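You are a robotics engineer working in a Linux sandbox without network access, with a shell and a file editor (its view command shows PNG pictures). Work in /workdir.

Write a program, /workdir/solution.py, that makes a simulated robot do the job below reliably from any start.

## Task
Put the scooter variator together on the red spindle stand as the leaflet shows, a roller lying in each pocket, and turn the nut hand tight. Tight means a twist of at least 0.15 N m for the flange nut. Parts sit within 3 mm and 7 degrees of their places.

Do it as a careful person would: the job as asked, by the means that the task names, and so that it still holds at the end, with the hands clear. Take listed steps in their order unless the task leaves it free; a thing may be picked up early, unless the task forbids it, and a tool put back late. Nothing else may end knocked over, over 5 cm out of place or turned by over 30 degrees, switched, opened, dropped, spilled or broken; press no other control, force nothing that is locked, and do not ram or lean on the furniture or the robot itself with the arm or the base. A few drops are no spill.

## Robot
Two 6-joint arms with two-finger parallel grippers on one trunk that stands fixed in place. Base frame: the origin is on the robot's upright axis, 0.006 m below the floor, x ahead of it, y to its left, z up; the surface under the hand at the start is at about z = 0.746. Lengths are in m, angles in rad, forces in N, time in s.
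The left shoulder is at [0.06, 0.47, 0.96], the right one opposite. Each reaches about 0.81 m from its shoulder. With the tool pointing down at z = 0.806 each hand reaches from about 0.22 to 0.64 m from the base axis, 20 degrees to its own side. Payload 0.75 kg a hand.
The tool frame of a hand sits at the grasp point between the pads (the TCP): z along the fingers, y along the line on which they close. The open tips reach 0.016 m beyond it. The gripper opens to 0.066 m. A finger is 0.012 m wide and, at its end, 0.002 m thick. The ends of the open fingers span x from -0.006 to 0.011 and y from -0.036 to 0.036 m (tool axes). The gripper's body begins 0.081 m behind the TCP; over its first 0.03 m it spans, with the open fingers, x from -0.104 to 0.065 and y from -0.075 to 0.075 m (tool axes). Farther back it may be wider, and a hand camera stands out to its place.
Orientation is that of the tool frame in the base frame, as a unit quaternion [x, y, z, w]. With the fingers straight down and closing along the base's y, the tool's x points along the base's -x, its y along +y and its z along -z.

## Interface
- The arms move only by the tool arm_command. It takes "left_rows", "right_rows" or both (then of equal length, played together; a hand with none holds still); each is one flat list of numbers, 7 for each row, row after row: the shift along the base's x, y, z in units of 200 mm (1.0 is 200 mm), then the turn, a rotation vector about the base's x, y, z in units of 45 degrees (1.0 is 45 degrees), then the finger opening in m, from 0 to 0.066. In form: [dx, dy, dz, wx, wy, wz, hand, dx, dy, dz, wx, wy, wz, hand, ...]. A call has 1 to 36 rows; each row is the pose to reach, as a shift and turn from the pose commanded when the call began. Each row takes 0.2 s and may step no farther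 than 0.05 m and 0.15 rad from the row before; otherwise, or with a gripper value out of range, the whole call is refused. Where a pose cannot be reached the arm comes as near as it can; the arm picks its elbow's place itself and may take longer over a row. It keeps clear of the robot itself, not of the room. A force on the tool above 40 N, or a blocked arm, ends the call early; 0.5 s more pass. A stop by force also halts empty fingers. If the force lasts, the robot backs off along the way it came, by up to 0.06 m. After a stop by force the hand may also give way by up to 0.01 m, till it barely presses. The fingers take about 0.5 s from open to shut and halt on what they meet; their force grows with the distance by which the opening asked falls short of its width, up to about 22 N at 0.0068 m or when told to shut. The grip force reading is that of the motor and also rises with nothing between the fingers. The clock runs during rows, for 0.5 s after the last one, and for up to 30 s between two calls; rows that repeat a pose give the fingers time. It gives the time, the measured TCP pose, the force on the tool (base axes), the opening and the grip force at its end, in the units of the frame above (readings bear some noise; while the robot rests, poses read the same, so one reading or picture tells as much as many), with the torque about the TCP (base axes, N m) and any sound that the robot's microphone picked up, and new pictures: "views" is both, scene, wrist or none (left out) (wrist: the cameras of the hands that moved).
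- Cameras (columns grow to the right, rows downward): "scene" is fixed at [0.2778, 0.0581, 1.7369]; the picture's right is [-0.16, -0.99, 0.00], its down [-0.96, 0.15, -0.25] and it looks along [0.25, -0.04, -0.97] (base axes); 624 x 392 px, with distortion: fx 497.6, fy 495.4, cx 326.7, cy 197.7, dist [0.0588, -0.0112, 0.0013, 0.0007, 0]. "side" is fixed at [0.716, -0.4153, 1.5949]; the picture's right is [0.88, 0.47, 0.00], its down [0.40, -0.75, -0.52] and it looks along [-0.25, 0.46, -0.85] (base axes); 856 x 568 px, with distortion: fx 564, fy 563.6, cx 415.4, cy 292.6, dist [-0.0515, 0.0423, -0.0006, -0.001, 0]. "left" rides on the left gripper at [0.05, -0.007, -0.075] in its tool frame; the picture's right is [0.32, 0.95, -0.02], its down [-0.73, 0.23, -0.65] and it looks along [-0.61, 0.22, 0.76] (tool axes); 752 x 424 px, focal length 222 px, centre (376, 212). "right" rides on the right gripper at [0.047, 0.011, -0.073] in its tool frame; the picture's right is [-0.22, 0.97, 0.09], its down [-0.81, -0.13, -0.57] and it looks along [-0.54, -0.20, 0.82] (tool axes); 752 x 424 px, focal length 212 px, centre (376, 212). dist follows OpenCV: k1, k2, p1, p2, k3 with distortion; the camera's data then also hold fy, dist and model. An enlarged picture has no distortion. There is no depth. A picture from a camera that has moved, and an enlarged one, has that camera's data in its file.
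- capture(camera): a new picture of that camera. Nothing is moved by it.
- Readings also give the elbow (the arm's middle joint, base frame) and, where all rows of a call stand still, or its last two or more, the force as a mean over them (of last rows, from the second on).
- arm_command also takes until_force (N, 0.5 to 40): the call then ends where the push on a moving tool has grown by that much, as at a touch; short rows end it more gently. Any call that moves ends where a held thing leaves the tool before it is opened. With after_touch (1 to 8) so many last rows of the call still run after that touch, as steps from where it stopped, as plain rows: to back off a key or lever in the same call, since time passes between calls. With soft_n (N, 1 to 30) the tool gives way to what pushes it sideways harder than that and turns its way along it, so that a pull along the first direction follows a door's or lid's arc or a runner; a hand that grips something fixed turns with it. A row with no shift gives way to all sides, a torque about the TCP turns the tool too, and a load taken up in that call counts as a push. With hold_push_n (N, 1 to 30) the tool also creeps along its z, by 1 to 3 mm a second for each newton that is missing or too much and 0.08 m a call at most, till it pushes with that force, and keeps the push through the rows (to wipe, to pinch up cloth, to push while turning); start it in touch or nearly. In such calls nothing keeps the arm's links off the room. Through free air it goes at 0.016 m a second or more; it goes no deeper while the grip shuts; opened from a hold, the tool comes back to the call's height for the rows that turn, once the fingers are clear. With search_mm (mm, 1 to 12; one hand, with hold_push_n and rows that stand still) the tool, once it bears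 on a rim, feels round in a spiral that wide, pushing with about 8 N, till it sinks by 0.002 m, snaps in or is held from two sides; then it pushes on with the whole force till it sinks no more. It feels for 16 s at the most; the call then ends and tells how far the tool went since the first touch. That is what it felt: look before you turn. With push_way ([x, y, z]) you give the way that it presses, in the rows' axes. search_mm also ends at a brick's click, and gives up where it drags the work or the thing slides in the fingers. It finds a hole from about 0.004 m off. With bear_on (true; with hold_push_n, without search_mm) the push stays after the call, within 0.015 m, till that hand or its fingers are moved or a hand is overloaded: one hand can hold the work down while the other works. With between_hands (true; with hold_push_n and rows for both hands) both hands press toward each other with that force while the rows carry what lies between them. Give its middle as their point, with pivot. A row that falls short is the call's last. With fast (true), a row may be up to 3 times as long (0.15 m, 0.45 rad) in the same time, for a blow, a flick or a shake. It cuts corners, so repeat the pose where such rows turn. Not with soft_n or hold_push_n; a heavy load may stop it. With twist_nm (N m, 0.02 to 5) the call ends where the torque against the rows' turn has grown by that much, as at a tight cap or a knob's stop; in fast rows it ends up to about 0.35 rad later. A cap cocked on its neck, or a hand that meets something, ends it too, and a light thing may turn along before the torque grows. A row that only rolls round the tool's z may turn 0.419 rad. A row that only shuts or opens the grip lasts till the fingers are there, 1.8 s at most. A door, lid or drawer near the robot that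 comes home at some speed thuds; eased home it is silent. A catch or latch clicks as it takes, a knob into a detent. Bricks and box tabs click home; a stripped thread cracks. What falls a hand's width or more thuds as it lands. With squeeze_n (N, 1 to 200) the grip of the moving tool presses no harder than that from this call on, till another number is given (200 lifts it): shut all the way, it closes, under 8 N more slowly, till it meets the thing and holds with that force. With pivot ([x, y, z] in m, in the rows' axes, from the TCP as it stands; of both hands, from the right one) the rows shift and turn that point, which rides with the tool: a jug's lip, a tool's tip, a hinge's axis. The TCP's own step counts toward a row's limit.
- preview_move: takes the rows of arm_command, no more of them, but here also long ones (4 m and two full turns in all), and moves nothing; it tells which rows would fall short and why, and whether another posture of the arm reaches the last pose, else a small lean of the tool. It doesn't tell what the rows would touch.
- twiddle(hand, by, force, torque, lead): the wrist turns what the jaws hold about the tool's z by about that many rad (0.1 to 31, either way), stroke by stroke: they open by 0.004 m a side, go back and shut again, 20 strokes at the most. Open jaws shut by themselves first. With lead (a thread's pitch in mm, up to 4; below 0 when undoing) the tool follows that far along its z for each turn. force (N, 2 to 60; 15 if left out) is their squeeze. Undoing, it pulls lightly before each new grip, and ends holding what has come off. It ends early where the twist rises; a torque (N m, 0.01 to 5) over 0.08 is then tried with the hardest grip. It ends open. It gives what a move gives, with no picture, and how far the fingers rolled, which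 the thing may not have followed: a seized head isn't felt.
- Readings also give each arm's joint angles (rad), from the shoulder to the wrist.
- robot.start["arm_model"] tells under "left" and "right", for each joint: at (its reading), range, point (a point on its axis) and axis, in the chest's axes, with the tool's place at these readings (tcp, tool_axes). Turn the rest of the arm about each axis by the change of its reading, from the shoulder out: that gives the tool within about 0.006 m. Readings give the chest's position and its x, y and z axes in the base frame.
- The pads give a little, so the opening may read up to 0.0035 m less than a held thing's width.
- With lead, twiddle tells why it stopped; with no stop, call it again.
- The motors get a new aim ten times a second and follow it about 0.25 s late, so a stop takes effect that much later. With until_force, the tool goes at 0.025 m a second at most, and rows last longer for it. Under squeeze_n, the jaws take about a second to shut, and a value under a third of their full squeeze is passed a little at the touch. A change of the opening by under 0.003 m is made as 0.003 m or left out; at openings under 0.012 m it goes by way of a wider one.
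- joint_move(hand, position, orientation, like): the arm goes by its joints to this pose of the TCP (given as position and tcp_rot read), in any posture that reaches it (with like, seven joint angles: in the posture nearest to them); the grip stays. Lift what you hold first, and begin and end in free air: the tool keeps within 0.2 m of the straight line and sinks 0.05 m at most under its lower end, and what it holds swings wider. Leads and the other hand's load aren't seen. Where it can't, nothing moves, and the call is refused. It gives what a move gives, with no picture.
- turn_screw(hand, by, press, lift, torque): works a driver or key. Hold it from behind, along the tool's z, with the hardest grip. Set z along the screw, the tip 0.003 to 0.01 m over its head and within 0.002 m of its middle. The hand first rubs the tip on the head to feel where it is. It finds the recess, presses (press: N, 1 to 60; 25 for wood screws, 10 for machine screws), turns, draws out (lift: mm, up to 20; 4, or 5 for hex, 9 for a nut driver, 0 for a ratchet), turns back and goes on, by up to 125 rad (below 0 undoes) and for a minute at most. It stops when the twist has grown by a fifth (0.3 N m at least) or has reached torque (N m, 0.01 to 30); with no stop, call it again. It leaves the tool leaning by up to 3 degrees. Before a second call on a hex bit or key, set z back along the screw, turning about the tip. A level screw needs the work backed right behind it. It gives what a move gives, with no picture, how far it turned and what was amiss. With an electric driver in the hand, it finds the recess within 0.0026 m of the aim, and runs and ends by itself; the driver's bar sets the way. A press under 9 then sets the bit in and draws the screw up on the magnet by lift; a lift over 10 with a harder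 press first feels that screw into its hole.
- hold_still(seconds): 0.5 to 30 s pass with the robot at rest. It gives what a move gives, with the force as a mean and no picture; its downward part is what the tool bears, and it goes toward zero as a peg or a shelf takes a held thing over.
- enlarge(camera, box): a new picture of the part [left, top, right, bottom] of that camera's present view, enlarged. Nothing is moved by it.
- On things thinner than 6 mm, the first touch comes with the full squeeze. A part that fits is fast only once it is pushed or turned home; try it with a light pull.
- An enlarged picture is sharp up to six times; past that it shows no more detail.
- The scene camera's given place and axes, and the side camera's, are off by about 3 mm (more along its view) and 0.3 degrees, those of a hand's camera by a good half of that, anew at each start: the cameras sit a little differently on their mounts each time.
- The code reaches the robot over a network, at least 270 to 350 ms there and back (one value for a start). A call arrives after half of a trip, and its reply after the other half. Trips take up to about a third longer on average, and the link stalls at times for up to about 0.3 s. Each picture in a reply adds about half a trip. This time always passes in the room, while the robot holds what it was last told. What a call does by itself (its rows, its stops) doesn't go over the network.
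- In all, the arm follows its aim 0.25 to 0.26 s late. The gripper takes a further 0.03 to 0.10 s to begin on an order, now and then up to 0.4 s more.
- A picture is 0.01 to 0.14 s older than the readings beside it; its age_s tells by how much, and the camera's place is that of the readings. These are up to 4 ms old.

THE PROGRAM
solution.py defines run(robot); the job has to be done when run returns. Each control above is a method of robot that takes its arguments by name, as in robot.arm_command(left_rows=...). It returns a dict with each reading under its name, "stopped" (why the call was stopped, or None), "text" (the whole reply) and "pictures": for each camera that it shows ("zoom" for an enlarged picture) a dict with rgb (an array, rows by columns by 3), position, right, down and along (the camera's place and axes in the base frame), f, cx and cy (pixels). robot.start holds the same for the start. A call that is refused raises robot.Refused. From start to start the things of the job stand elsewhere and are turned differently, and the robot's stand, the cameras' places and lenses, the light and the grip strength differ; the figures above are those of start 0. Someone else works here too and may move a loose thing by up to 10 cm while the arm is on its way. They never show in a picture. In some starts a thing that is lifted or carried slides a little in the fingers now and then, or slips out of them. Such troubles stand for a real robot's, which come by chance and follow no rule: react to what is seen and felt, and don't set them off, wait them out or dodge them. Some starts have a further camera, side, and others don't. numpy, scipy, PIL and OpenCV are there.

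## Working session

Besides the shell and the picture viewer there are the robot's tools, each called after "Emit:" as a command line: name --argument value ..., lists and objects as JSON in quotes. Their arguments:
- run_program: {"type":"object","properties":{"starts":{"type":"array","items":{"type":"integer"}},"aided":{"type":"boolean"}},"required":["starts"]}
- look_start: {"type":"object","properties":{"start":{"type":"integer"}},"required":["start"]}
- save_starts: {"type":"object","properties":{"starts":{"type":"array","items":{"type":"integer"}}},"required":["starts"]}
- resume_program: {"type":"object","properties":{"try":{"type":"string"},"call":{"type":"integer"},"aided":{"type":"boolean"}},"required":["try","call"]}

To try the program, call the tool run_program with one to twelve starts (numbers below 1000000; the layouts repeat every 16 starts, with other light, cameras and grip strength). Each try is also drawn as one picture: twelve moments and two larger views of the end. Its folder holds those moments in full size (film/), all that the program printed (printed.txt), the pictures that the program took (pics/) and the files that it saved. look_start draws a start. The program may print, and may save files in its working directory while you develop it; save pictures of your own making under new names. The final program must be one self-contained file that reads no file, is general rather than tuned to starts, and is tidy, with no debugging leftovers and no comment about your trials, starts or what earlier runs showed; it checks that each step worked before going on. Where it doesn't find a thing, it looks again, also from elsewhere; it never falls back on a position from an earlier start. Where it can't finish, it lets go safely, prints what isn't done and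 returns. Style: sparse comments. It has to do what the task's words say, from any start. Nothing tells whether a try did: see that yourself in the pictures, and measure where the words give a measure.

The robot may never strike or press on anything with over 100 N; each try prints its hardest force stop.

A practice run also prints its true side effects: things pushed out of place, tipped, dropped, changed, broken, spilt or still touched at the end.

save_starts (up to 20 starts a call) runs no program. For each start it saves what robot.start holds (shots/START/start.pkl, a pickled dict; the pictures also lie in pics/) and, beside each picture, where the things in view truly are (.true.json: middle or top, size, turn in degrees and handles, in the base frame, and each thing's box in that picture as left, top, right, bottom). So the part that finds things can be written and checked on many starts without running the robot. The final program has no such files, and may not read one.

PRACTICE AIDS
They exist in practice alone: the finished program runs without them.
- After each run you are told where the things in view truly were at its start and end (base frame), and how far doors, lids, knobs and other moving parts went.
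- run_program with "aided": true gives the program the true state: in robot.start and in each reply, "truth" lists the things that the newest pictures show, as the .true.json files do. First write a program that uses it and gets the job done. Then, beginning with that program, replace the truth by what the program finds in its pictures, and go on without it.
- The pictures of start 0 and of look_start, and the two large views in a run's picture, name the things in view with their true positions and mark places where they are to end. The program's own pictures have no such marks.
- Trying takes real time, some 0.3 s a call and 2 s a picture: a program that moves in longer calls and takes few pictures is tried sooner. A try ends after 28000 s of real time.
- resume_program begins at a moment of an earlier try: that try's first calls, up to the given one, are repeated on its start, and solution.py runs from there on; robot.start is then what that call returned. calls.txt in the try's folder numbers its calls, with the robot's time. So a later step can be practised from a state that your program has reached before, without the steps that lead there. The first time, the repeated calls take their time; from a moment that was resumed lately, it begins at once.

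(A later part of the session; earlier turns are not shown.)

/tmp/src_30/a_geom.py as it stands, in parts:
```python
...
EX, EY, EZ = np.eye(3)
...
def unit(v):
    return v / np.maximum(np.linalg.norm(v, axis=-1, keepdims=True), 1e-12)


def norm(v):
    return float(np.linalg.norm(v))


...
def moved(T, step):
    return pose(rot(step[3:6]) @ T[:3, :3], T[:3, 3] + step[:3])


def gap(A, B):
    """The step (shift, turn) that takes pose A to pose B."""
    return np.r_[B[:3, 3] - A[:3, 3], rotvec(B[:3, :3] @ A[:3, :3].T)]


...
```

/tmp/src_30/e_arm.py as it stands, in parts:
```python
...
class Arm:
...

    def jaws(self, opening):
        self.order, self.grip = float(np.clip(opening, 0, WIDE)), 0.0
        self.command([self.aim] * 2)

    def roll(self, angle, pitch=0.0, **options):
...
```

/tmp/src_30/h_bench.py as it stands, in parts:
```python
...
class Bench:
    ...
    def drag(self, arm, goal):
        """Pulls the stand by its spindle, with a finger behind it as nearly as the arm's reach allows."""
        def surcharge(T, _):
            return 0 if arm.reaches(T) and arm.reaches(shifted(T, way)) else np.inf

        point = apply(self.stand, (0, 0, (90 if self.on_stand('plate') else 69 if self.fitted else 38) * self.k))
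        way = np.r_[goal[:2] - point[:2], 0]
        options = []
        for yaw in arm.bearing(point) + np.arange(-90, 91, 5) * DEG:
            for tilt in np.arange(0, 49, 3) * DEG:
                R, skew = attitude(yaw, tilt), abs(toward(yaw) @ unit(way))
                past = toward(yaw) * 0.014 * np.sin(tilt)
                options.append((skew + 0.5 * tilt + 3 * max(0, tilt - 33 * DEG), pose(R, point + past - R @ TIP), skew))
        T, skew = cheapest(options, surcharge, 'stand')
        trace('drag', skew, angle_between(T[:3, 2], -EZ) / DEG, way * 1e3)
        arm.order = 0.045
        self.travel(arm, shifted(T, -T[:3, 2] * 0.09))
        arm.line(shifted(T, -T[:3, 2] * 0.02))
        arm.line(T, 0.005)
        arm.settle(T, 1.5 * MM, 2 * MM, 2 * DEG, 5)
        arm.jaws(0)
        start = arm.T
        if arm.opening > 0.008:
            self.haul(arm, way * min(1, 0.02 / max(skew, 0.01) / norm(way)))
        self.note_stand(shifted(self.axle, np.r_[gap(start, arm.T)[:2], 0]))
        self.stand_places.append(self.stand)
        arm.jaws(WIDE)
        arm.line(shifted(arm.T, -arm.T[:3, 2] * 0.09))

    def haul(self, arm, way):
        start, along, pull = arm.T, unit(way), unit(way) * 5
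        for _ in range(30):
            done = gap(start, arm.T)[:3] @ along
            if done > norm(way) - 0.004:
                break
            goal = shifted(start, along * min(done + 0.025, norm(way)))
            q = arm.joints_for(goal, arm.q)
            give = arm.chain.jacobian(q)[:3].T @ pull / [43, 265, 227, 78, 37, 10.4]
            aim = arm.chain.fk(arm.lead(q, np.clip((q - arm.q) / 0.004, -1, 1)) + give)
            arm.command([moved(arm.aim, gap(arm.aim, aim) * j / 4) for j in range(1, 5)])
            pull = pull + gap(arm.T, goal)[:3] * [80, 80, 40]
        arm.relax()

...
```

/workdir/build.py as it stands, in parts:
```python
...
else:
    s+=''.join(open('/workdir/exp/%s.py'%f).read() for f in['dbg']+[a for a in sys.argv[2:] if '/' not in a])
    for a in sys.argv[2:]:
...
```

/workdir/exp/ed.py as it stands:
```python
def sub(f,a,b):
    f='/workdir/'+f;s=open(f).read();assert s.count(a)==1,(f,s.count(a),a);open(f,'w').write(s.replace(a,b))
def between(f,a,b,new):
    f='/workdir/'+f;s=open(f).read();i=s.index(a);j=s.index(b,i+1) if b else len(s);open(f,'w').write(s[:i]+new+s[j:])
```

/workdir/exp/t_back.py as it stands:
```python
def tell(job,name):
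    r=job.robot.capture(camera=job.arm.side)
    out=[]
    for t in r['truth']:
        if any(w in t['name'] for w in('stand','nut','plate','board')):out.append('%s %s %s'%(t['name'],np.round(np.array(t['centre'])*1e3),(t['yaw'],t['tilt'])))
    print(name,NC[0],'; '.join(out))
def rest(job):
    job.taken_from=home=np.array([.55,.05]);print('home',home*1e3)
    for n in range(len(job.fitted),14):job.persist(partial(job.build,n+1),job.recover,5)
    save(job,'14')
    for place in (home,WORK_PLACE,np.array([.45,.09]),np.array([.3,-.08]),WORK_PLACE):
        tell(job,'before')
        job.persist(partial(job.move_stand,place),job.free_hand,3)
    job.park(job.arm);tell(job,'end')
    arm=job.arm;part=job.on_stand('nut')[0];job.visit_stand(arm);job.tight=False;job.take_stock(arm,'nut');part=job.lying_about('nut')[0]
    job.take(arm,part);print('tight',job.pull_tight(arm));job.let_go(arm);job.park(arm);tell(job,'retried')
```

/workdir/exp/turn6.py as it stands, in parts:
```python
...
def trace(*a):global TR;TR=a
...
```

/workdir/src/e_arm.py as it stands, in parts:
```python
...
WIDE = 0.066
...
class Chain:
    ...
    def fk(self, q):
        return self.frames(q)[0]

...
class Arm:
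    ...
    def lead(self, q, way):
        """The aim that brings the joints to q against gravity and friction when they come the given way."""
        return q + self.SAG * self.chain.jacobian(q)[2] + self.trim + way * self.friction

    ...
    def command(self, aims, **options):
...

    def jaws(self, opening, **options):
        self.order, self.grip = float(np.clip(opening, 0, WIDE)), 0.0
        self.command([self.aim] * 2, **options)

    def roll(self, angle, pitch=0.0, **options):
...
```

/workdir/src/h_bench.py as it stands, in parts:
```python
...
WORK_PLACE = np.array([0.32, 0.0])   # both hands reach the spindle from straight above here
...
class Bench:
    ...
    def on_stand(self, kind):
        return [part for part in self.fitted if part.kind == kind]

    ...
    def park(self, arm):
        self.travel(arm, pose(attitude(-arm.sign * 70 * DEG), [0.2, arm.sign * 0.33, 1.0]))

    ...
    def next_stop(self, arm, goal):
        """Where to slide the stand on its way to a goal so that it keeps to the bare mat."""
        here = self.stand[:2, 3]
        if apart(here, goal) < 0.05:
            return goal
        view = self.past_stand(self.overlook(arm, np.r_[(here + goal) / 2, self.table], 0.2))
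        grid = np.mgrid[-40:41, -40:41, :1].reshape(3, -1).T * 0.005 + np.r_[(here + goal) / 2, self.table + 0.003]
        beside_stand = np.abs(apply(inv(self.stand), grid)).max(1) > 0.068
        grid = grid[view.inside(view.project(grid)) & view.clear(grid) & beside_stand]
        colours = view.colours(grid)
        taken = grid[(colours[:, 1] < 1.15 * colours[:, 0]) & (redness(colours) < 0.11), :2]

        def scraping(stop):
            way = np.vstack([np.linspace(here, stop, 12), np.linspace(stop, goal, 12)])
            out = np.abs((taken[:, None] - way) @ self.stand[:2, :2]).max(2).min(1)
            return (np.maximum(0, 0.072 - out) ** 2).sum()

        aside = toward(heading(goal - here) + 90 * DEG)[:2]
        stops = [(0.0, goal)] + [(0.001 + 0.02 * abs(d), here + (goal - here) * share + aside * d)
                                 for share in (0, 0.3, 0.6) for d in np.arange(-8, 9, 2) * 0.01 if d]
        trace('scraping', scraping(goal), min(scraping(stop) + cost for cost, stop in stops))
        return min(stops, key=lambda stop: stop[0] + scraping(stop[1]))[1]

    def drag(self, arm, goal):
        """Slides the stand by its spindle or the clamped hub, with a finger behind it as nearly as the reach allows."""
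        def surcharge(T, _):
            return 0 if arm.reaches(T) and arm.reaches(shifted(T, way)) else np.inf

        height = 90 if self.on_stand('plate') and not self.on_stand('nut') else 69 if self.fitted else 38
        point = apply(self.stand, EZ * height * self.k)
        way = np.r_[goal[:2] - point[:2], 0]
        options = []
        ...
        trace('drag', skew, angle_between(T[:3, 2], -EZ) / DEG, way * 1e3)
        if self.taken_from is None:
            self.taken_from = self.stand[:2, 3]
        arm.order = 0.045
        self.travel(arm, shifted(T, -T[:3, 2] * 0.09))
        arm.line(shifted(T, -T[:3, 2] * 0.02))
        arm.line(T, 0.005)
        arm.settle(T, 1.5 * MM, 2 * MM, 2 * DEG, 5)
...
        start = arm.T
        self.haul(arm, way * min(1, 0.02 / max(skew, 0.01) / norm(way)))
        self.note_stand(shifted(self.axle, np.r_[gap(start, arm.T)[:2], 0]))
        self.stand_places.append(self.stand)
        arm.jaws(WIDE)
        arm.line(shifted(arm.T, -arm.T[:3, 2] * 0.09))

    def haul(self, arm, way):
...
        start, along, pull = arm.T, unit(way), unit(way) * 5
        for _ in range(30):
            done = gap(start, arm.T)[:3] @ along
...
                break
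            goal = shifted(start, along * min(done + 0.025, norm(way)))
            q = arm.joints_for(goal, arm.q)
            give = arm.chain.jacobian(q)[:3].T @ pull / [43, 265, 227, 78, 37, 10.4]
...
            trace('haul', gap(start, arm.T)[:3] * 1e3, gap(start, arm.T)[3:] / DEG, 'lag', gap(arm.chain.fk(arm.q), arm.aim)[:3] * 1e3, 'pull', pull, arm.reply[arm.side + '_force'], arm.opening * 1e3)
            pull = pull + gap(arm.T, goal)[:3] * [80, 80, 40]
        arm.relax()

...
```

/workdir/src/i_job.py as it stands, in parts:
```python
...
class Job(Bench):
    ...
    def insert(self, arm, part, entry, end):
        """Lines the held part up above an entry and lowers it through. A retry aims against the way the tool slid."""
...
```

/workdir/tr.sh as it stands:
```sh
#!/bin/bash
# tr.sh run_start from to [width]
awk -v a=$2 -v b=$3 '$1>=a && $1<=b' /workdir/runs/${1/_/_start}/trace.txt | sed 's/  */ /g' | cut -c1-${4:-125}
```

```bash
cd /workdir && cat > /tmp/e5.py <<'EOF'
import sys;sys.path.insert(0,'/workdir/exp')
from ed import *
sub('src/e_arm.py','''    def jaws(self, opening):
        self.order, self.grip = float(np.clip(opening, 0, WIDE)), 0.0
        self.command([self.aim] * 2)
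''','''    def jaws(self, opening, **options):
        self.order, self.grip = float(np.clip(opening, 0, WIDE)), 0.0
        self.command([self.aim] * 2, **options)
''')
sub('src/h_bench.py','''        arm.jaws(0)
        start = arm.T
''','''        arm.jaws(0, squeeze_n=10 if self.tight else 200)   # a light grip slips before it can undo the nut
        start = arm.T
''')
sub('src/h_bench.py','''            aim = arm.chain.fk(arm.lead(q, np.clip((q - arm.q) / 0.004, -1, 1)) + give)
            arm.command([moved(arm.aim, gap(arm.aim, aim) * j / 4) for j in range(1, 5)])
''','''            stroke = gap(arm.aim, arm.chain.fk(arm.lead(q, np.clip((q - arm.q) / 0.004, -1, 1)) + give))
            stroke /= max(1, norm(stroke[:3]) / 0.03)
            arm.command([moved(arm.aim, stroke * j / 4) for j in range(1, 5)])
''')
sub('src/h_bench.py','''            if done > norm(way) - 0.004:
''','''            if done > norm(way) - 0.004 or arm.opening < 0.008:
''')
sub('src/h_bench.py','''        if arm.opening > 0.008:
            self.haul(''','''        self.haul(''')
sub('src/h_bench.py','''    def haul(self, arm, way):
''','''    def haul(self, arm, way):
        """Moves the gripping hand in short strokes, aiming ahead by what the soft joints give under the pull."""
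''')
sub('exp/t_back.py',"job.taken_from=home=job.stand_places[0][:2,3]","job.taken_from=home=np.array([.55,.05])")
sub('exp/t_back.py',"(home,WORK_PLACE)*2","(home,WORK_PLACE,np.array([.45,.09]),np.array([.3,-.08]),WORK_PLACE)")
sub('exp/t_back.py',"job.park(job.arm);tell(job,'before')","tell(job,'before')")
sub('exp/t_back.py',"camera='scene'","camera=job.arm.side")
EOF
python3 /tmp/e5.py; python3 build.py dev t_back 'runs/031_start153/state_*_14.pkl'
```

```text
runs/031_start153/state_0852_14.pkl 852
```

Emit:
resume_program --try "031_start153" --call 852 --aided true

```text
start 153: the program ran to its end; ended at 1898 s after 164 calls; force stops 0; side effects: cv plate is still touched; cv spacer is still touched; picture: runs/033_start153/film.png
truly, at the start (base frame, m): spindle stand middle [0.539, 0.053, 0.797], turned 157.0 degrees; drive boss middle [0.655, 0.166, 0.776], turned 28.0 degrees; sliding sheave middle [0.515, 0.377, 0.782], turned -107.0 degrees; blue roller middle [0.463, -0.063, 0.768], turned -104.0 degrees; blue roller middle [0.449, -0.119, 0.768], turned -104.0 degrees; blue roller middle [0.506, -0.088, 0.768], turned 78.0 degrees; blue roller middle [0.496, -0.131, 0.768], turned -104.0 degrees; blue roller middle [0.557, -0.086, 0.768], turned -104.0 degrees; blue roller middle [0.543, -0.143, 0.768], turned -104.0 degrees; ramp plate middle [0.674, 0.326, 0.766], turned -143.0 degrees; slide piece middle [0.562, -0.241, 0.767], turned -19.0 degrees; slide piece middle [0.479, -0.198, 0.767], turned -77.0 degrees; slide piece middle [0.522, -0.266, 0.757], turned -36.0 degrees; spacer middle [0.478, 0.247, 0.763], turned -22.0 degrees; flange nut middle [0.529, 0.193, 0.764], turned 161.0 degrees; roller board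 middle [0.493, -0.141, 0.755], turned -104.0 degrees
truly, at the end (base frame, m): spindle stand middle [0.399, 0.07, 0.797], turned 160.0 degrees; sliding sheave middle [0.399, 0.07, 0.798], turned -156.0 degrees; ramp plate middle [0.399, 0.069, 0.814], turned -155.0 degrees; slide piece middle [0.439, 0.065, 0.809], turned -6.0 degrees; slide piece middle [0.376, 0.038, 0.809], turned -126.0 degrees; slide piece middle [0.383, 0.105, 0.809], turned 114.0 degrees; spacer middle [0.399, 0.07, 0.826], turned -60.0 degrees; flange nut middle [0.399, 0.07, 0.837], turned -63.0 degrees; roller board middle [0.492, -0.146, 0.755], turned -102.0 degrees; sheave board middle [0.575, 0.278, 0.754], turned -101.0 degrees; yellow cloth middle [0.433, -0.453, 0.773], its own corners [[0.52, -0.519, 0.757], [0.504, -0.439, 0.751], [0.49, -0.359, 0.75], [0.35, -0.523, 0.751]], 24% lying open; variator leaflet middle [0.833, 0.019, 0.882], turned -99.0 degrees
home [550.  50.]
before 853 spindle stand [299. -12. 797.] (162.0, 0); ramp plate [299. -12. 814.] (-154.0, 0); flange nut [299. -12. 837.] (-62.0, 0); roller board [ 492. -146.  755.] (-102.0, 0); sheave board [575. 278. 754.] (-101.0, 0)
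before 953 spindle stand [542.  40. 797.] (159.0, 0); ramp plate [542.  39. 814.] (-157.0, 0); flange nut [542.  40. 837.] (-64.0, 0); roller board [ 492. -146.  755.] (-102.0, 0); sheave board [575. 278. 754.] (-101.0, 0)
<run_path>.Defeat: stopped in row 4 (left hand): the arm was blocked (hand on something outside); the commanded pose is now the measured one
calls 1016 sim 1898 real 919 cpu 28 4 setbacks
```

```bash
cd /workdir && ./tr.sh 033_153 850 1200 150 | grep -v "stops so far: [0-9]*$\|cheapest"
```

```text
855 scraping 0.03329 0.0022
857 locate group 0.75 0.66 1466 [300. -8.5 753.9] d [-0.3 0. -0.2] [-0.1 -0.2 0. ]
857 drag 0.01137 0 [61.5 76. 0. ]
862 haul [-2.3 2.6 -0.9] [-0.8 0.3 -0.8] lag [28.8 14.9 14.2] pull [3.1 3.9 0. ] [3.0, -21.5, 0.0] 25.5
863 haul [-3.6 5.9 -0.8] [-0.9 0.6 -1.8] lag [53.5 30.2 16.8] pull [4.6 5.2 0. ] [-1.8, -22.5, -2.0] 25.2
864 haul [14.8 23.4 -0.9] [-0. 1. 0.2] lag [54.3 29.1 17.8] pull [6.2 6.3 0.1] [-9.6, -9.5, 0.1] 24.8
865 haul [32.4 41. -1.3] [-0.3 0.8 0.3] lag [51.5 31.7 18.3] pull [6.4 6.2 0.1] [-2.6, -21.2, -0.3] 24.8
866 haul [47.1 59.4 -1.3] [-0.5 0.7 0. ] lag [50.7 33.8 18.3] pull [6.4 6.2 0.2] [-2.7, -20.6, 0.5] 23.8
867 haul [58.9 73.2 -1.3] [-0.5 0.5 0.1] lag [50.9 37.5 18.3] pull [6.5 6.2 0.2] [-2.3, -21.1, 0.4] 23.1
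872 locate group 0.74 0.64 1498 [364.5 57.9 752.2] d [ 6.5 -6. -1.8] [-0.1 0.1 -8.6]
874 scraping 0.01006 0.006956
876 locate group 0.74 0.67 1465 [364.7 57.9 752.4] d [ 0.2 -0. 0.2] [-0. 0.1 -0. ]
876 drag 0.02335 0 [58.8 77.6 0. ]
881 haul [ 0.3 0.6 -1.1] [-0.6 0.1 -0.3] lag [23.4 19.3 12.4] pull [3. 4. 0.] [5.7, -19.7, -1.6] 25.5
882 haul [ 0.4 5.3 -0.8] [-0.7 0.5 -1.4] lag [44. 35.7 16.7] pull [4.2 5.5 0. ] [-1.0, -20.1, -4.4] 25.5
883 haul [13.6 21.3 -0.7] [-0.3 0.6 0.2] lag [48.1 39. 18.4] pull [5.4 6.7 0.1] [-4.3, -16.4, -0.2] 25.5
884 haul [28.5 38.1 -0.8] [-0.2 0.6 0.4] lag [46.3 41.1 18.6] pull [5.8 6.9 0.1] [-1.2, -20.9, -0.4] 25.5
885 haul [44.6 59.2 -1.1] [-0.2 0.6 1. ] lag [42.9 40.1 19. ] pull [5.9 7.1 0.1] [-0.3, -19.5, -0.4] 25.5
886 haul [64.9 83.2 -1.3] [-0.5 0.2 1.8] lag [35.3 36.5 19.5] pull [5.8 7. 0.2] [1.8, -17.8, 0.7] 25.5
891 locate group 0.74 0.70 1513 [429.8 139.5 750.6] d [ 1.4 -1.1 -1.8] [0.1 0.2 5.5]
893 scraping 0 0
895 locate group 0.74 0.69 1510 [429.8 139.5 750.7] d [0. 0.1 0.1] [0. 0.1 0. ]
895 drag 0.4987 33 [120.2 -89.5 0. ]
901 haul [ 2.7 -28.1 -2.9] [ 0.3 1.5 -1.4] lag [27.8 10.5 13.4] pull [ 4. -3. 0.] [-22.8, 10.3, 4.1] 23.4
902 haul [ 17. -39.4 -2.4] [ 0.1 1.1 -0.7] lag [37.2 24.3 14. ] pull [ 5.4 -1.9 0.1] [-23.6, 6.2, 2.9] 21
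903 > arm_command stopped in row 1 (left hand): the held thing left the tool; the commanded pose is now the measured one
903 SETBACK stopped in row 1 (left hand): the held thing left the tool; the commanded pose is now the measured one
909 scraping 0.1511 0.04703
911 locate group 0.34 0.25 1527 [440.5 131.4 759. ] d [10.6 -8.1 8.3] [0.1 0.2 9.3]
914 locate group 0.75 0.68 1600 [443.8 131.8 750.7] d [ 4.7 -8.9 22.1] [ 0.1 0.2 -57.7]
916 locate group 0.74 0.70 1476 [444.3 130.1 751.1] d [ 0.5 -1.8 0.5] [-0. 0.1 -0.1]
918 scraping 0.01141 0.007113
920 locate group 0.74 0.67 1450 [444.5 130.2 750.8] d [ 0.1 0.1 -0.4] [ 0. 0. -0.]
920 drag 0.01543 0 [ 87.4 -16.3 0. ]
925 haul [ 3.9 -6.6 -4.5] [ 0.4 1.5 -0.5] lag [27.6 9. 13.5] pull [ 4.9 -0.9 0. ] [-23.8, 15.1, 3.3] 25.5
926 haul [ 23.7 -12.4 -2.8] [-0.6 0. -0.2] lag [34.6 21.8 14.9] pull [ 6.6 -0.8 0.2] [-23.4, 10.1, 1.4] 25.5
927 haul [ 47. -14.4 -2.6] [-0.5 0.2 -0.1] lag [34.9 26.1 15.5] pull [ 7. -0.2 0.3] [-26.7, 9.5, -0.5] 25.5
928 haul [ 73.1 -16.2 -2.4] [-0.7 -0.1 0.4] lag [34. 29. 16.] pull [7.3 0.2 0.4] [-25.3, 9.8, 0.1] 25.5
929 haul [ 90. -16.9 -2.1] [-0.7 -0.1 0.5] lag [32.4 29.7 16.2] pull [7.2 0.4 0.5] [-24.9, 9.1, 0.7] 25.5
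934 locate group 0.76 0.68 1430 [533.5 117.5 751.1] d [-0.5 4.8 0.3] [ 0.3 -0.1 5. ]
936 scraping 0.003772 0.003772
938 locate group 0.76 0.70 1479 [533.2 117.4 750.8] d [-0.3 -0.1 -0.3] [ 0.4 -0. 0.1]
938 drag 0.01212 30 [ 16.8 -67.4 0. ]
943 haul [ 4.8 -1.1 -1.8] [1.2 0.5 0.9] lag [ -5.9 -28.5 13.4] pull [ 1.2 -4.9 0. ] [-18.4, 21.1, 8.2] 25.5
944 haul [ 14.7 -10.9 -1.1] [ 0.8 -0.2 0.4] lag [-24.3 -47.4 15.6] pull [ 1.3 -6.7 0.1] [-10.5, 20.8, 3.9] 24.1
945 haul [ 19. -28.6 -0.1] [ 0.2 -0.7 -0.1] lag [-37.3 -58.1 16. ] pull [ 0.7 -7.9 0.1] [-9.1, 23.5, 1.0] 21.7
946 haul [ 17.8 -56.9 0.7] [-0.3 -0.8 -1.4] lag [-42.5 -58.7 15.8] pull [-0.1 -8.7 0.1] [-6.4, 23.0, -0.9] 21.7
947 haul [ 19.4 -71. 1.3] [ 0. -1.1 -1.6] lag [-44.2 -57.5 15.3] pull [-0.4 -8.6 0.1] [-9.8, 25.6, 1.4] 21.7
952 locate group 0.46 0.21 1252 [542.3 44.9 750.4] d [-11.2 -2.3 -0.4] [-0. -0.1 -9.9]
955 scraping 0.03425 0.002223
957 locate group 0.72 0.62 1408 [541.7 45.8 751.5] d [-0.6 0.9 1.1] [ 0.3 -0.1 -5.2]
957 drag 0.01287 33 [-144.7 31. 0. ]
964 haul [-9.6 8.6 0.2] [-0.2 -0.5 0.4] lag [-18.3 -18.4 18.8] pull [-4.9 1. 0. ] [26.2, -14.2, -3.8] 25.5
965 haul [-28.1 15.5 0.6] [ 0.1 -0.1 0. ] lag [-30.2 -31.5 20.4] pull [-6.1 0.8 -0. ] [26.7, -10.4, -4.1] 25.5
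966 haul [-55.6 16.8 0.9] [ 0.7 0.1 -0.8] lag [-31. -32.8 19.3] pull [-6.7 0.1 -0. ] [19.9, -2.6, -1.6] 25.5
967 haul [-80.1 20.3 0.8] [ 0.4 0. -0.6] lag [-33.8 -29.9 18.1] pull [-6.6 -0.3 -0.1] [23.6, -7.4, -4.1] 25.5
968 haul [-106.6 23.6 1.1] [ 0. 0.1 -1.2] lag [-32.4 -27. 16.5] pull [-6.6 -0.5 -0.1] [21.1, -7.4, -5.4] 25.5
969 haul [-135. 28.2 1. ] [-0.1 0.4 -1.4] lag [-29.1 -23.7 15.4] pull [-6.5 -0.6 -0.1] [17.8, -5.9, 0.2] 25.5
970 haul [-145.4 30.8 1.1] [-0.1 0.3 -0.7] lag [-30.3 -21.6 14.8] pull [-6.2 -0.6 -0.2] [21.4, -8.6, -0.4] 25.5
975 locate group 0.73 0.69 1474 [398.4 74.5 751.8] d [ 1.6 -2.5 0.3] [ 0. -0.1 1.7]
977 scraping 2.386e-05 2.386e-05
979 locate group 0.73 0.67 1464 [398.6 74.6 751.9] d [0.2 0. 0.1] [ 0. -0.1 -0.1]
979 drag 0.03697 0 [-78.6 -74.6 0. ]
984 haul [-0.3 -0.5 0.4] [ 0.4 -0.4 0.5] lag [-18.9 -19.6 7.7] pull [-3.6 -3.4 0. ] [0.7, 7.9, 0.7] 25.5
985 haul [-0.8 -1. 0.6] [ 0.4 -0.6 1.5] lag [-42. -37.6 8. ] pull [-5.1 -4.8 -0. ] [9.6, 9.3, 1.9] 25.5
986 > arm_command stops so far: 1 | stopped in row 4 (left hand): the arm was blocked (hand on something outside); the commanded pose is now the measu
986 SETBACK stopped in row 4 (left hand): the arm was blocked (hand on something outside); the commanded pose is now the measured one
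992 scraping 1.706e-05 1.706e-05
994 locate group 0.73 0.67 1459 [398.5 74.8 751.9] d [-0.1 0.3 -0. ] [ 0.1 -0.1 0.2]
994 drag 0.03478 0 [-78.5 -74.8 0. ]
999 haul [-0.4 -0.3 0.5] [ 0.3 -0.4 0.5] lag [-18.6 -19.9 7.1] pull [-3.6 -3.4 0. ] [4.1, 3.8, -0.1] 25.5
1000 haul [-0.7 -0.8 0.8] [ 0.4 -0.7 1.1] lag [-41.7 -38.3 7.6] pull [-5. -4.8 -0. ] [5.6, 12.8, 2.1] 25.5
1001 > arm_command stops so far: 2 | stopped in row 4 (left hand): the arm was blocked (hand on something outside); the commanded pose is now the meas
1001 SETBACK stopped in row 4 (left hand): the arm was blocked (hand on something outside); the commanded pose is now the measured one
1007 scraping 1.589e-05 1.589e-05
1009 locate group 0.73 0.65 1451 [398.4 74.5 751.8] d [-0.1 -0.3 -0. ] [-0. -0.2 0.1]
1009 drag 0.03572 0 [-78.4 -74.5 0. ]
1014 haul [-0.5 -0.4 0.5] [ 0.3 -0.4 0.5] lag [-19.4 -19.7 6.1] pull [-3.6 -3.4 0. ] [-2.1, 10.0, 1.7] 25.5
1015 haul [-0.8 -1. 0.8] [ 0.7 -0.6 1.3] lag [-42.3 -38.1 6.7] pull [-5. -4.8 -0. ] [2.4, 15.1, 3.1] 25.5
1016 > arm_command stops so far: 3 | stopped in row 4 (left hand): the arm was blocked (hand on something outside); the commanded pose is now the meas
1016 SETBACK stopped in row 4 (left hand): the arm was blocked (hand on something outside); the commanded pose is now the measured one
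1016 Traceback (most recent call last):
```

```bash
cd /workdir && cp /tmp/src_30/e_arm.py src/e_arm.py && cat > /tmp/e6.py <<'EOF'
import sys;sys.path.insert(0,'/workdir/exp')
from ed import *
sub('src/h_bench.py','''        arm.jaws(0, squeeze_n=10 if self.tight else 200)   # a light grip slips before it can undo the nut
''','''        arm.jaws(0)
''')
sub('src/h_bench.py','''        start, along, pull = arm.T, unit(way), unit(way) * 5
''','''        start, along = arm.T, unit(way)
        pull = 5 * along + 5 * EZ * bool(self.on_stand('sheave'))   # the hand bears the parts' weight
''')
between('src/h_bench.py','''        stops = [(0.0, goal)]''','''    def drag(''','''        detours = [(0.001 + 0.02 * abs(d), here + (goal - here) * share + aside * d)
                   for share in (0, 0.3, 0.6) for d in np.arange(-8, 9, 2) * 0.01 if d]
        cost, stop = min(((cost + scraping(stop), stop) for cost, stop in detours), key=lambda detour: detour[0])
        trace('scraping', scraping(goal), cost)
        return stop if 2 * cost < scraping(goal) else goal

''')
sub('exp/t_back.py',"(home,WORK_PLACE,np.array([.45,.09]),np.array([.3,-.08]),WORK_PLACE)","(home,np.array([.399,.074]),WORK_PLACE,np.array([.48,.1]),WORK_PLACE)")
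EOF
python3 /tmp/e6.py; python3 build.py dev t_back 'runs/031_start153/state_*_14.pkl'
```

```text
runs/031_start153/state_0852_14.pkl 852
```

Emit:
resume_program --try "031_start153" --call 852 --aided true

```text
start 153: the program ran to its end; ended at 1951 s after 202 calls; force stops 0; side effects: none; picture: runs/034_start153/film.png
truly, at the start (base frame, m): spindle stand middle [0.539, 0.053, 0.797], turned 157.0 degrees; drive boss middle [0.655, 0.166, 0.776], turned 28.0 degrees; sliding sheave middle [0.515, 0.377, 0.782], turned -107.0 degrees; blue roller middle [0.463, -0.063, 0.768], turned -104.0 degrees; blue roller middle [0.449, -0.119, 0.768], turned -104.0 degrees; blue roller middle [0.506, -0.088, 0.768], turned 78.0 degrees; blue roller middle [0.496, -0.131, 0.768], turned -104.0 degrees; blue roller middle [0.557, -0.086, 0.768], turned -104.0 degrees; blue roller middle [0.543, -0.143, 0.768], turned -104.0 degrees; ramp plate middle [0.674, 0.326, 0.766], turned -143.0 degrees; slide piece middle [0.562, -0.241, 0.767], turned -19.0 degrees; slide piece middle [0.479, -0.198, 0.767], turned -77.0 degrees; slide piece middle [0.522, -0.266, 0.757], turned -36.0 degrees; spacer middle [0.478, 0.247, 0.763], turned -22.0 degrees; flange nut middle [0.529, 0.193, 0.764], turned 161.0 degrees; roller board middle [0.493, -0.141, 0.755], turned -104.0 degrees
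truly, at the end (base frame, m): spindle stand middle [0.331, 0.004, 0.797], turned 159.0 degrees; sliding sheave middle [0.331, 0.004, 0.798], turned -156.0 degrees; ramp plate middle [0.331, 0.004, 0.814], turned -156.0 degrees; slide piece middle [0.371, 0.0, 0.809], turned -6.0 degrees; slide piece middle [0.308, -0.028, 0.809], turned -126.0 degrees; slide piece middle [0.315, 0.04, 0.809], turned 114.0 degrees; spacer middle [0.331, 0.004, 0.826], turned -62.0 degrees; flange nut middle [0.331, 0.004, 0.837], turned -67.0 degrees; yellow cloth middle [0.433, -0.453, 0.773], its own corners [[0.52, -0.519, 0.757], [0.504, -0.439, 0.751], [0.49, -0.359, 0.75], [0.35, -0.523, 0.751]], 24% lying open; roller board middle [0.518, -0.139, 0.755], turned -113.0 degrees
home [550.  50.]
before 853 spindle stand [299. -12. 797.] (162.0, 0); ramp plate [299. -12. 814.] (-154.0, 0); flange nut [299. -12. 837.] (-62.0, 0); roller board [ 492. -146.  755.] (-102.0, 0); sheave board [575. 278. 754.] (-101.0, 0)
before 893 spindle stand [549.  42. 797.] (169.0, 0); ramp plate [549.  42. 814.] (-147.0, 0); flange nut [549.  42. 837.] (-55.0, 0); roller board [ 492. -146.  755.] (-102.0, 0); sheave board [575. 278. 754.] (-101.0, 0)
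before 915 spindle stand [401.  68. 797.] (171.0, 0); ramp plate [401.  68. 814.] (-144.0, 0); flange nut [401.  68. 837.] (-52.0, 0); roller board [ 492. -146.  755.] (-102.0, 0); sheave board [575. 278. 754.] (-101.0, 0)
before 935 spindle stand [310. -10. 797.] (164.0, 0); ramp plate [310. -10. 814.] (-151.0, 0); flange nut [310. -10. 837.] (-59.0, 0); roller board [ 492. -146.  755.] (-102.0, 0); sheave board [575. 278. 754.] (-101.0, 0)
before 958 spindle stand [484.  97. 797.] (165.0, 0); ramp plate [484.  97. 814.] (-150.0, 0); flange nut [484.  97. 837.] (-58.0, 0); sheave board [575. 278. 754.] (-101.0, 0); roller board [ 519. -138.  755.] (-114.0, 0)
end 1033 spindle stand [331.   4. 797.] (159.0, 0); ramp plate [331.   4. 814.] (-155.0, 0); flange nut [331.   4. 837.] (-63.0, 0); roller board [ 518. -139.  755.] (-113.0, 0)
tight True
retried 1054 spindle stand [331.   4. 797.] (159.0, 0); ramp plate [331.   4. 814.] (-156.0, 0); flange nut [331.   4. 837.] (-67.0, 0); roller board [ 518. -139.  755.] (-113.0, 0)
calls 1054 sim 1951 real 958 cpu 54 2 setbacks
```

```bash
cd /workdir && ./tr.sh 034_153 850 1200 130 | grep -v "stops so far: [0-9]*$\|cheapest"
```

```text
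855 scraping 0.03384 0.0022
857 locate group 0.75 0.65 1468 [300. -8.4 753.9] d [-0.3 0.1 -0.2] [-0.1 -0.2 0.1]
857 drag 0.01174 0 [61.5 75.9 0. ]
862 haul [ 0.1 0.8 -0.1] [-1. -0.3 -0.5] lag [26. 14.6 16. ] pull [3.1 3.9 5. ] [5.1, -25.3, -4.6] 25.2
863 haul [ 2.7 9. -0.4] [-0.6 0.4 -0.8] lag [46.8 24. 22.9] pull [4.4 5.4 5. ] [0.3, -22.7, -7.4] 25.2
864 haul [25.4 29.4 -0.6] [0.1 0.8 1. ] lag [45.4 22.9 25.4] pull [5.5 6.3 5. ] [0.3, -17.1, -7.5] 25.2
865 haul [45.9 54.2 -0.9] [0.1 0.4 1.5] lag [39.8 21.3 25.4] pull [5.1 6. 5. ] [1.9, -18.8, -8.6] 25.2
866 haul [61.7 74.9 -1.5] [0.1 0.5 0.6] lag [39.8 24.8 25.7] pull [4.7 5.6 5.1] [1.9, -19.5, -9.3] 25.2
871 locate group 0.73 0.62 1471 [360.5 65.7 752.1] d [-0.3 -0.3 -1.8] [-0.1 -0. 2.3]
873 scraping 5.752e-07 0.0014
875 locate group 0.74 0.66 1481 [360.7 65.4 752.1] d [ 0.1 -0.3 -0. ] [-0.1 -0.1 -0. ]
875 drag 0.02253 30 [189.3 -15.4 0. ]
880 haul [ 2.5 -1.8 -0.4] [ 0.4 0.9 -0.9] lag [33. 3.9 14.5] pull [ 5. -0.4 5. ] [-19.4, 14.4, 6.1] 25.2
881 haul [26.5 -4.7 -0.4] [-0.3 -0.4 0.7] lag [37.4 14.4 19.8] pull [ 6.8 -0.4 5. ] [-16.8, 5.0, -3.5] 25.2
882 haul [53.6 -5.4 -0.3] [-0.6 -0.3 1.6] lag [40.2 17.7 21.8] pull [ 6.9 -0.2 5. ] [-20.1, 5.4, -4.7] 25.2
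883 haul [82.7 -6. -0.1] [-0.1 -0.4 1.6] lag [39.1 18.3 22.9] pull [ 6.7 -0.1 5. ] [-20.2, 7.5, -5.7] 25.2
884 haul [111.4 -8.3 -0.2] [-0. -0.4 1.4] lag [37.6 19.2 24.2] pull [ 6.4 -0.2 5. ] [-22.1, 8.9, -5.1] 25.2
885 haul [138.3 -12.1 0. ] [-0.2 -0.4 1.2] lag [37.4 21.5 25.3] pull [ 6.1 -0.2 5.1] [-23.7, 9.4, -3.9] 25.2
886 haul [164.5 -15.2 -0.1] [-0.2 -0.3 0.9] lag [37.4 24.2 26.6] pull [ 5.9 -0.1 5.1] [-26.4, 11.0, -4.5] 25.2
887 haul [189.7 -17.7 0.2] [-0.5 -0.3 1. ] lag [37.3 27.1 27.4] pull [5.8 0. 5.1] [-29.1, 10.8, -5.4] 25.2
892 locate group 0.75 0.60 1418 [548.8 47.9 751.7] d [-1.7 0.7 -0.4] [ 0.2 -0. 5. ]
895 scraping 0.0005458 0.00144
897 locate group 0.76 0.61 1466 [548.9 47.6 751.9] d [ 0.1 -0.3 0.2] [ 0.2 -0. -0.1]
897 drag 0.07275 33 [-149.9 26.4 0. ]
903 haul [-9. 6. 0.2] [-0.4 -0.7 0.9] lag [-15.8 -17.3 22.6] pull [-4.9 0.9 5. ] [26.2, -14.3, -5.8] 25.2
904 haul [-26.5 12.5 0.8] [ 0.1 -0.1 0.6] lag [-27.6 -32. 27.3] pull [-6.2 0.7 5. ] [26.2, -9.7, -6.4] 25.2
905 haul [-50.7 14.1 0.9] [ 0.2 0. -0.4] lag [-32.4 -35.4 26.5] pull [-6.8 0.2 5. ] [24.9, -8.3, -8.2] 24.8
906 haul [-79. 15.2 1.1] [ 0.3 0.2 -1.4] lag [-30. -32.4 24.5] pull [-6.9 -0.2 4.9] [21.1, -6.0, -6.2] 25.2
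907 haul [-107.9 17.6 0.9] [ 0.2 0.3 -1.5] lag [-27.6 -27.5 22.9] pull [-6.7 -0.3 4.9] [20.4, -7.0, -7.2] 25.2
908 haul [-135.5 22.3 0.9] [-0.1 0.3 -1.2] lag [-26.3 -23.8 21.2] pull [-6.4 -0.3 4.8] [21.2, -7.9, -8.8] 25.2
909 haul [-150.3 25.3 0.9] [-0. 0.6 -0.7] lag [-27.2 -21.5 20.1] pull [-6.1 -0.2 4.8] [21.4, -8.9, -9.5] 24.8
914 locate group 0.74 0.62 1502 [400.7 73. 751.8] d [ 2.1 -0.6 -0.1] [ 0.1 -0.2 2.3]
917 scraping 0.009266 0.007566
919 locate group 0.74 0.62 1492 [401. 72.8 751.9] d [ 0.3 -0.2 0.2] [ 0.1 -0.2 -0. ]
919 drag 0.02229 0 [-81. -72.8 0. ]
924 haul [-0.6 -0.4 0.7] [ 0.2 -0.4 0.3] lag [-18. -19.7 8.7] pull [-3.7 -3.3 5. ] [-0.6, 8.6, 1.9] 25.2
925 haul [-0.7 -1.1 0.9] [ 0.5 -0.5 0.8] lag [-40.7 -38.1 12.2] pull [-5.2 -4.6 5. ] [1.5, 16.5, -0.1] 25.2
926 haul [-30.3 -26.6 1.5] [-0. -0.7 -2.1] lag [-34. -31. 14.6] pull [-6.6 -5.9 4.9] [5.1, 7.5, -5.4] 25.2
927 haul [-48.5 -43.2 1.8] [-0.2 -0.7 -1.3] lag [-39.4 -32.3 14.1] pull [-5.8 -5.2 4.9] [1.5, 16.2, -2.5] 25.2
928 haul [-71.3 -64.4 2.3] [-0.3 -0.7 -1.5] lag [-40.3 -28.9 14. ] pull [-5.8 -5.3 4.8] [1.8, 16.8, -3.8] 25.2
929 haul [-77.7 -71.1 2.4] [-0. -0.5 -0.3] lag [-47.3 -32.8 14. ] pull [-5.4 -4.9 4.7] [3.3, 15.7, -3.4] 25.2
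934 locate group 0.72 0.64 1487 [311.6 -6.2 753.6] d [-0.3 0.5 1.6] [ 0. -0.3 -7.3]
937 scraping 0.001186 0.001424
939 locate group 0.71 0.59 1460 [311.7 -6.2 753.7] d [ 0.1 -0. 0.1] [-0. -0.3 -0. ]
939 drag 0.01054 0 [168.3 106.2 0. ]
944 haul [ 0.6 0.4 -0.1] [-0.2 -0. -0. ] lag [27.8 11.7 15.1] pull [4.2 2.7 5. ] [-1.5, -10.5, -2.6] 25.2
945 haul [ 1.2 0.7 -0.4] [-0.8 0.5 -0.5] lag [52.4 26.2 21.3] pull [5.9 3.7 5. ] [-4.8, -16.5, -5.9] 25.2
946 haul [38.4 25. -0.4] [-0. 0.2 2.2] lag [40.6 17.2 21.8] pull [7.5 4.7 5. ] [-13.7, 4.4, -10.5] 25.2
947 haul [65.3 42.9 -0.6] [0.1 0.3 2.2] lag [37. 17.1 18.2] pull [6.2 3.9 5. ] [-15.3, 6.7, -6.9] 25.2
948 haul [87.2 56.6 -0.7] [-0.2 0.3 1.3] lag [39. 20.8 17.7] pull [5.8 3.5 5.1] [-17.9, 8.2, -6.1] 25.2
949 haul [112.1 72.1 -1.3] [-0.3 0.2 1.3] lag [37.9 22.9 18.7] pull [5.8 3.3 5.1] [-17.8, 5.9, -7.3] 25.2
950 haul [141. 93.5 -1.4] [-0.3 0.2 1.5] lag [32.9 18.8 19.5] pull [5.5 3.1 5.1] [-16.6, 5.1, -6.5] 25.2
951 haul [161.7 102. -1.3] [-0.4 -0. 0.6] lag [37.1 26.4 20.3] pull [5. 2.4 5.2] [-20.5, 7.3, -7.6] 25.2
952 haul [171.5 108.2 -1.2] [-0.4 -0. 0.8] lag [33.5 25.3 20.5] pull [5.2 2.5 5.2] [-16.5, 4.9, -8.0] 25.2
957 locate group 0.77 0.67 1428 [482.8 103.3 751.6] d [-1.3 0.4 -2. ] [0.1 0. 1.2]
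960 scraping 0.0001286 0.00144
962 locate group 0.78 0.70 1461 [482.8 102.8 751.3] d [ 0. -0.5 -0.3] [ 0.1 0. -0.1]
962 drag 0.03114 0 [-162.8 -102.8 0. ]
967 haul [-0.4 -0.2 0.5] [-0. -0.4 0.1] lag [-18.8 -20.1 14.4] pull [-4.2 -2.7 5. ] [18.4, -7.9, 0.5] 25.2
968 haul [-2.6 0.4 1. ] [-0.1 -1.2 1.6] lag [-38.4 -39.9 21.1] pull [-5.9 -3.7 5. ] [22.5, -5.4, -5.2] 25.2
969 haul [-16.8 -7.5 1.3] [ 0.5 -0.4 0.3] lag [-47.6 -49.9 24.9] pull [-7.4 -4.8 4.9] [26.6, -5.3, -6.7] 25.2
970 haul [-46.5 -31.8 1.4] [ 0.4 -0.3 -1.8] lag [-42.2 -42.2 25.9] pull [-7.9 -5.4 4.9] [20.3, -5.2, -4.5] 25.2
971 haul [-70.7 -45.1 1.9] [ 0.4 -0.3 -1.1] lag [-45. -40.9 25.1] pull [-7.1 -4.7 4.8] [21.0, -4.6, -5.5] 25.2
972 haul [-94.3 -59.5 2.3] [ 0.3 -0.4 -0.7] lag [-46.3 -38.8 24.6] pull [-6.9 -4.5 4.8] [21.0, -5.6, -4.8] 25.2
973 > arm_command stops so far: 1 | stopped in row 4 (left hand): the arm was blocked (hand on something outside); the commanded p
973 SETBACK stopped in row 4 (left hand): the arm was blocked (hand on something outside); the commanded pose is now the measured 
979 scraping 1.23 0.7272
981 locate group 0.01 0.00 1390 [479.7 116. 743.5] d [-3.2 13.2 -7.8] [-0. 0. 6.4]
984 locate group 0.34 0.21 720 [372.8 33.1 748.8] d [-41.5 9.7 20.3] [ 1.6 -0.8 45.9]
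985 locate group 0.35 0.19 716 [369.9 41.7 762.1] d [-51.2 -5.4 33.5] [ -2.3 4. -62.5]
988 locate group 0.06 0.01 1423 [427.3 -32. 810.9] d [11.5 -6.3 82.4] [-3.9 -4.8 8. ]
991 locate group 0.19 0.11 1249 [372.9 44.3 774.5] d [-46.1 -26.5 45.9] [ 2.4 0.7 -53.3]
992 locate group 0.13 0.02 1174 [352.2 35.3 787.1] d [34.8 43.1 58.5] [ 3.4 0.2 -29.5]
993 locate group 0.08 0.03 1598 [401.3 -9.8 734.2] d [-8.7 32.6 5.6] [ 0.7 -1.5 -52.9]
998 locate group 0.22 0.03 640 [374.6 16.3 723.3] d [-39.9 -4.4 -5.2] [ 2.2 2.2 -46.4]
1003 locate group 0.74 0.63 1698 [372.5 31.1 752.9] d [-8.4 2.5 24.4] [-0.1 -0.3 57.2]
1005 locate group 0.72 0.62 1462 [372. 31.1 752.8] d [-0.5 -0.1 -0.2] [ 0. -0.3 -0.1]
1007 scraping 2.1e-05 0.001421
1009 locate group 0.71 0.63 1480 [371.5 30.8 752.8] d [-0.5 -0.3 0.1] [ 0. -0.3 0. ]
1009 drag 0.009916 0 [-51.5 -30.8 0. ]
1014 haul [-0.5 -0.2 0.5] [-0.4 -0.4 0.2] lag [-20.5 -16.1 14. ] pull [-4.3 -2.6 5. ] [13.5, -8.0, 1.6] 25.2
1015 haul [-0.9 -0.5 1. ] [-0.2 -0.8 0.6] lag [-44.9 -32.4 15.5] pull [-6. -3.6 5. ] [11.6, 5.0, -3.0] 25.2
1016 haul [-29. -17. 1.3] [ 0.3 -0.5 -1.1] lag [-42.1 -30.9 15.6] pull [-7.6 -4.6 4.9] [-0.5, 15.1, -6.2] 25.2
1017 haul [-40.1 -24.1 1.7] [ 0.3 -0.4 -0.7] lag [-57.8 -36.8 15.8] pull [-7.1 -4.3 4.9] [9.4, 13.3, -3.4] 25.2
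1018 > arm_command stops so far: 2 | stopped in row 4 (left hand): the arm was blocked (hand on something outside); the commanded 
1018 SETBACK stopped in row 4 (left hand): the arm was blocked (hand on something outside); the commanded pose is now the measured
1024 scraping 0.1855 0.178
1026 locate group 0.07 0.02 1447 [371.2 9.9 766.7] d [ -0.3 -20.9 13.8] [-0.1 -0.1 -0. ]
1029 locate group 0.58 0.38 1493 [331.8 9.4 752.2] d [-35. -28.8 23.7] [ -0.9 -0.2 -64.4]
1031 locate group 0.71 0.62 1485 [332. 7.5 753.4] d [ 0.2 -1.8 1.2] [-0. -0.3 -0.8]
1035 locate group 0.71 0.62 1468 [332. 7.7 753.1] d [ 0. 0.1 -0.3] [-0.1 -0.3 -0. ]
1037 locate group 0.68 0.61 1302 [332.1 7.5 753.4] d [ 0. -0.2 0.2] [-0.1 -0.2 -0.1]
1037 locate nut 0.74 0.69 255 [331.8 7.5 834.6] d [-0.3 0.1 -5.6] [ 0.7 -0.4 -27.8]
1038 locate nut 0.83 0.67 238 [331.8 7.5 834.7] d [-0.3 0. -0.5] [ 0. -0.1 0.1]
1038 RESULT nut 0.835 0.6716 [-0.3 0. -0.5] 0.1022 2.377
1040 recognise nut 0.78 0.66 240 [331.7 7.8 834.8] 0.1547
1040 locate nut 0.77 0.61 239 [331.7 7.8 834.9] d [-0.1 0.3 0.2] [-0.2 -0.1 0. ]
1040 grasp nut 0.05322 [1. 0.7 1.1 0.1 1.3 0.3] True 0
1043 locate nut 0.83 0.70 237 [331.7 7. 834.4] d [ 0.1 -0.8 -0.4] [-0.1 0.2 -0.1]
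1043 grasp nut 0.2381 [1. 0.7 1.1 0.1 1.2 0.3] True 0
1046 shut 17.8 18.79 33.2 [-0.5 -0.2 0.9] [-1.4, 2.5, 3.4]
1049 twists [0.24, 0.37, 0.45] 0.0178 0.0178
```

```bash
cd /workdir && cat picof.py mont.py; ls runs/034_start153/pics | head -8; python3 picof.py 034_153 855 917 937 960
```

```text
import sys,glob
# picof.py run_start call... -> picture files of these enlarge calls
d='runs/'+sys.argv[1].replace('_','_start')
calls=[l.split() for l in open(d+'/calls.txt')]
z=sorted(glob.glob(d+'/pics/*_zoom.png'),key=lambda f:int(f.split('/')[-1].split('_')[0]))
e=[int(c[0]) for c in calls if c[-1]=='enlarge']
if len(e)!=len(z):print('mismatch',len(e),len(z),file=sys.stderr)
m=dict(zip(e,z))
print(*[m[int(c)] for c in sys.argv[2:] if int(c) in m])
import cv2,numpy as np,sys
def mont(ims,cols,w,out='pics/a.png',h=None):
    h=h or int(w*424/752);o=[]
    for im in ims:
        if isinstance(im,str):im=cv2.imread(im)
        k=min(w/im.shape[1],h/im.shape[0]);im=cv2.resize(im,None,fx=k,fy=k,interpolation=cv2.INTER_AREA if k<1 else cv2.INTER_CUBIC)
        c=np.zeros((h,w,3),np.uint8);c[:im.shape[0],:im.shape[1]]=im[:h,:w];o.append(c)
    while len(o)%cols:o.append(np.zeros_like(o[0]))
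    cv2.imwrite(out,np.vstack([np.hstack(o[i:i+cols]) for i in range(0,len(o),cols)]))
if __name__=='__main__':mont(sys.argv[3:],int(sys.argv[1]),int(sys.argv[2]))
1003_zoom.json
1003_zoom.png
1004_left.json
1004_left.png
1006_zoom.json
1006_zoom.png
1008_zoom.json
1008_zoom.png
mismatch 264 48
```

```bash
cd /workdir && d=runs/034_start153/pics; python3 mont.py 2 700 $d/854_zoom.png $d/916_zoom.png $d/936_zoom.png $d/959_zoom.png; ls $d | grep -c png; ls $d | grep -v zoom | head
```

```text
55
1004_left.json
1004_left.png
1028_left.json
1028_left.png
1104_left.json
1104_left.png
1126_left.json
1126_left.png
921_left.json
921_left.png[ WARN:0@0.013] global loadsave.cpp:275 findDecoder imread_('runs/034_start153/pics/854_zoom.png'): can't open/read file: check file path/integrity
Traceback (most recent call last):
  File "/workdir/mont.py", line 10, in <module>
    if __name__=='__main__':mont(sys.argv[3:],int(sys.argv[1]),int(sys.argv[2]))
                            ~~~~^^^^^^^^^^^^^^^^^^^^^^^^^^^^^^^^^^^^^^^^^^^^^^^^
  File "/workdir/mont.py", line 6, in mont
    k=min(w/im.shape[1],h/im.shape[0]);im=cv2.resize(im,None,fx=k,fy=k,interpolation=cv2.INTER_AREA if k<1 else cv2.INTER_CUBIC)
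            ^^^^^^^^
AttributeError: 'NoneType' object has no attribute 'shape'
```

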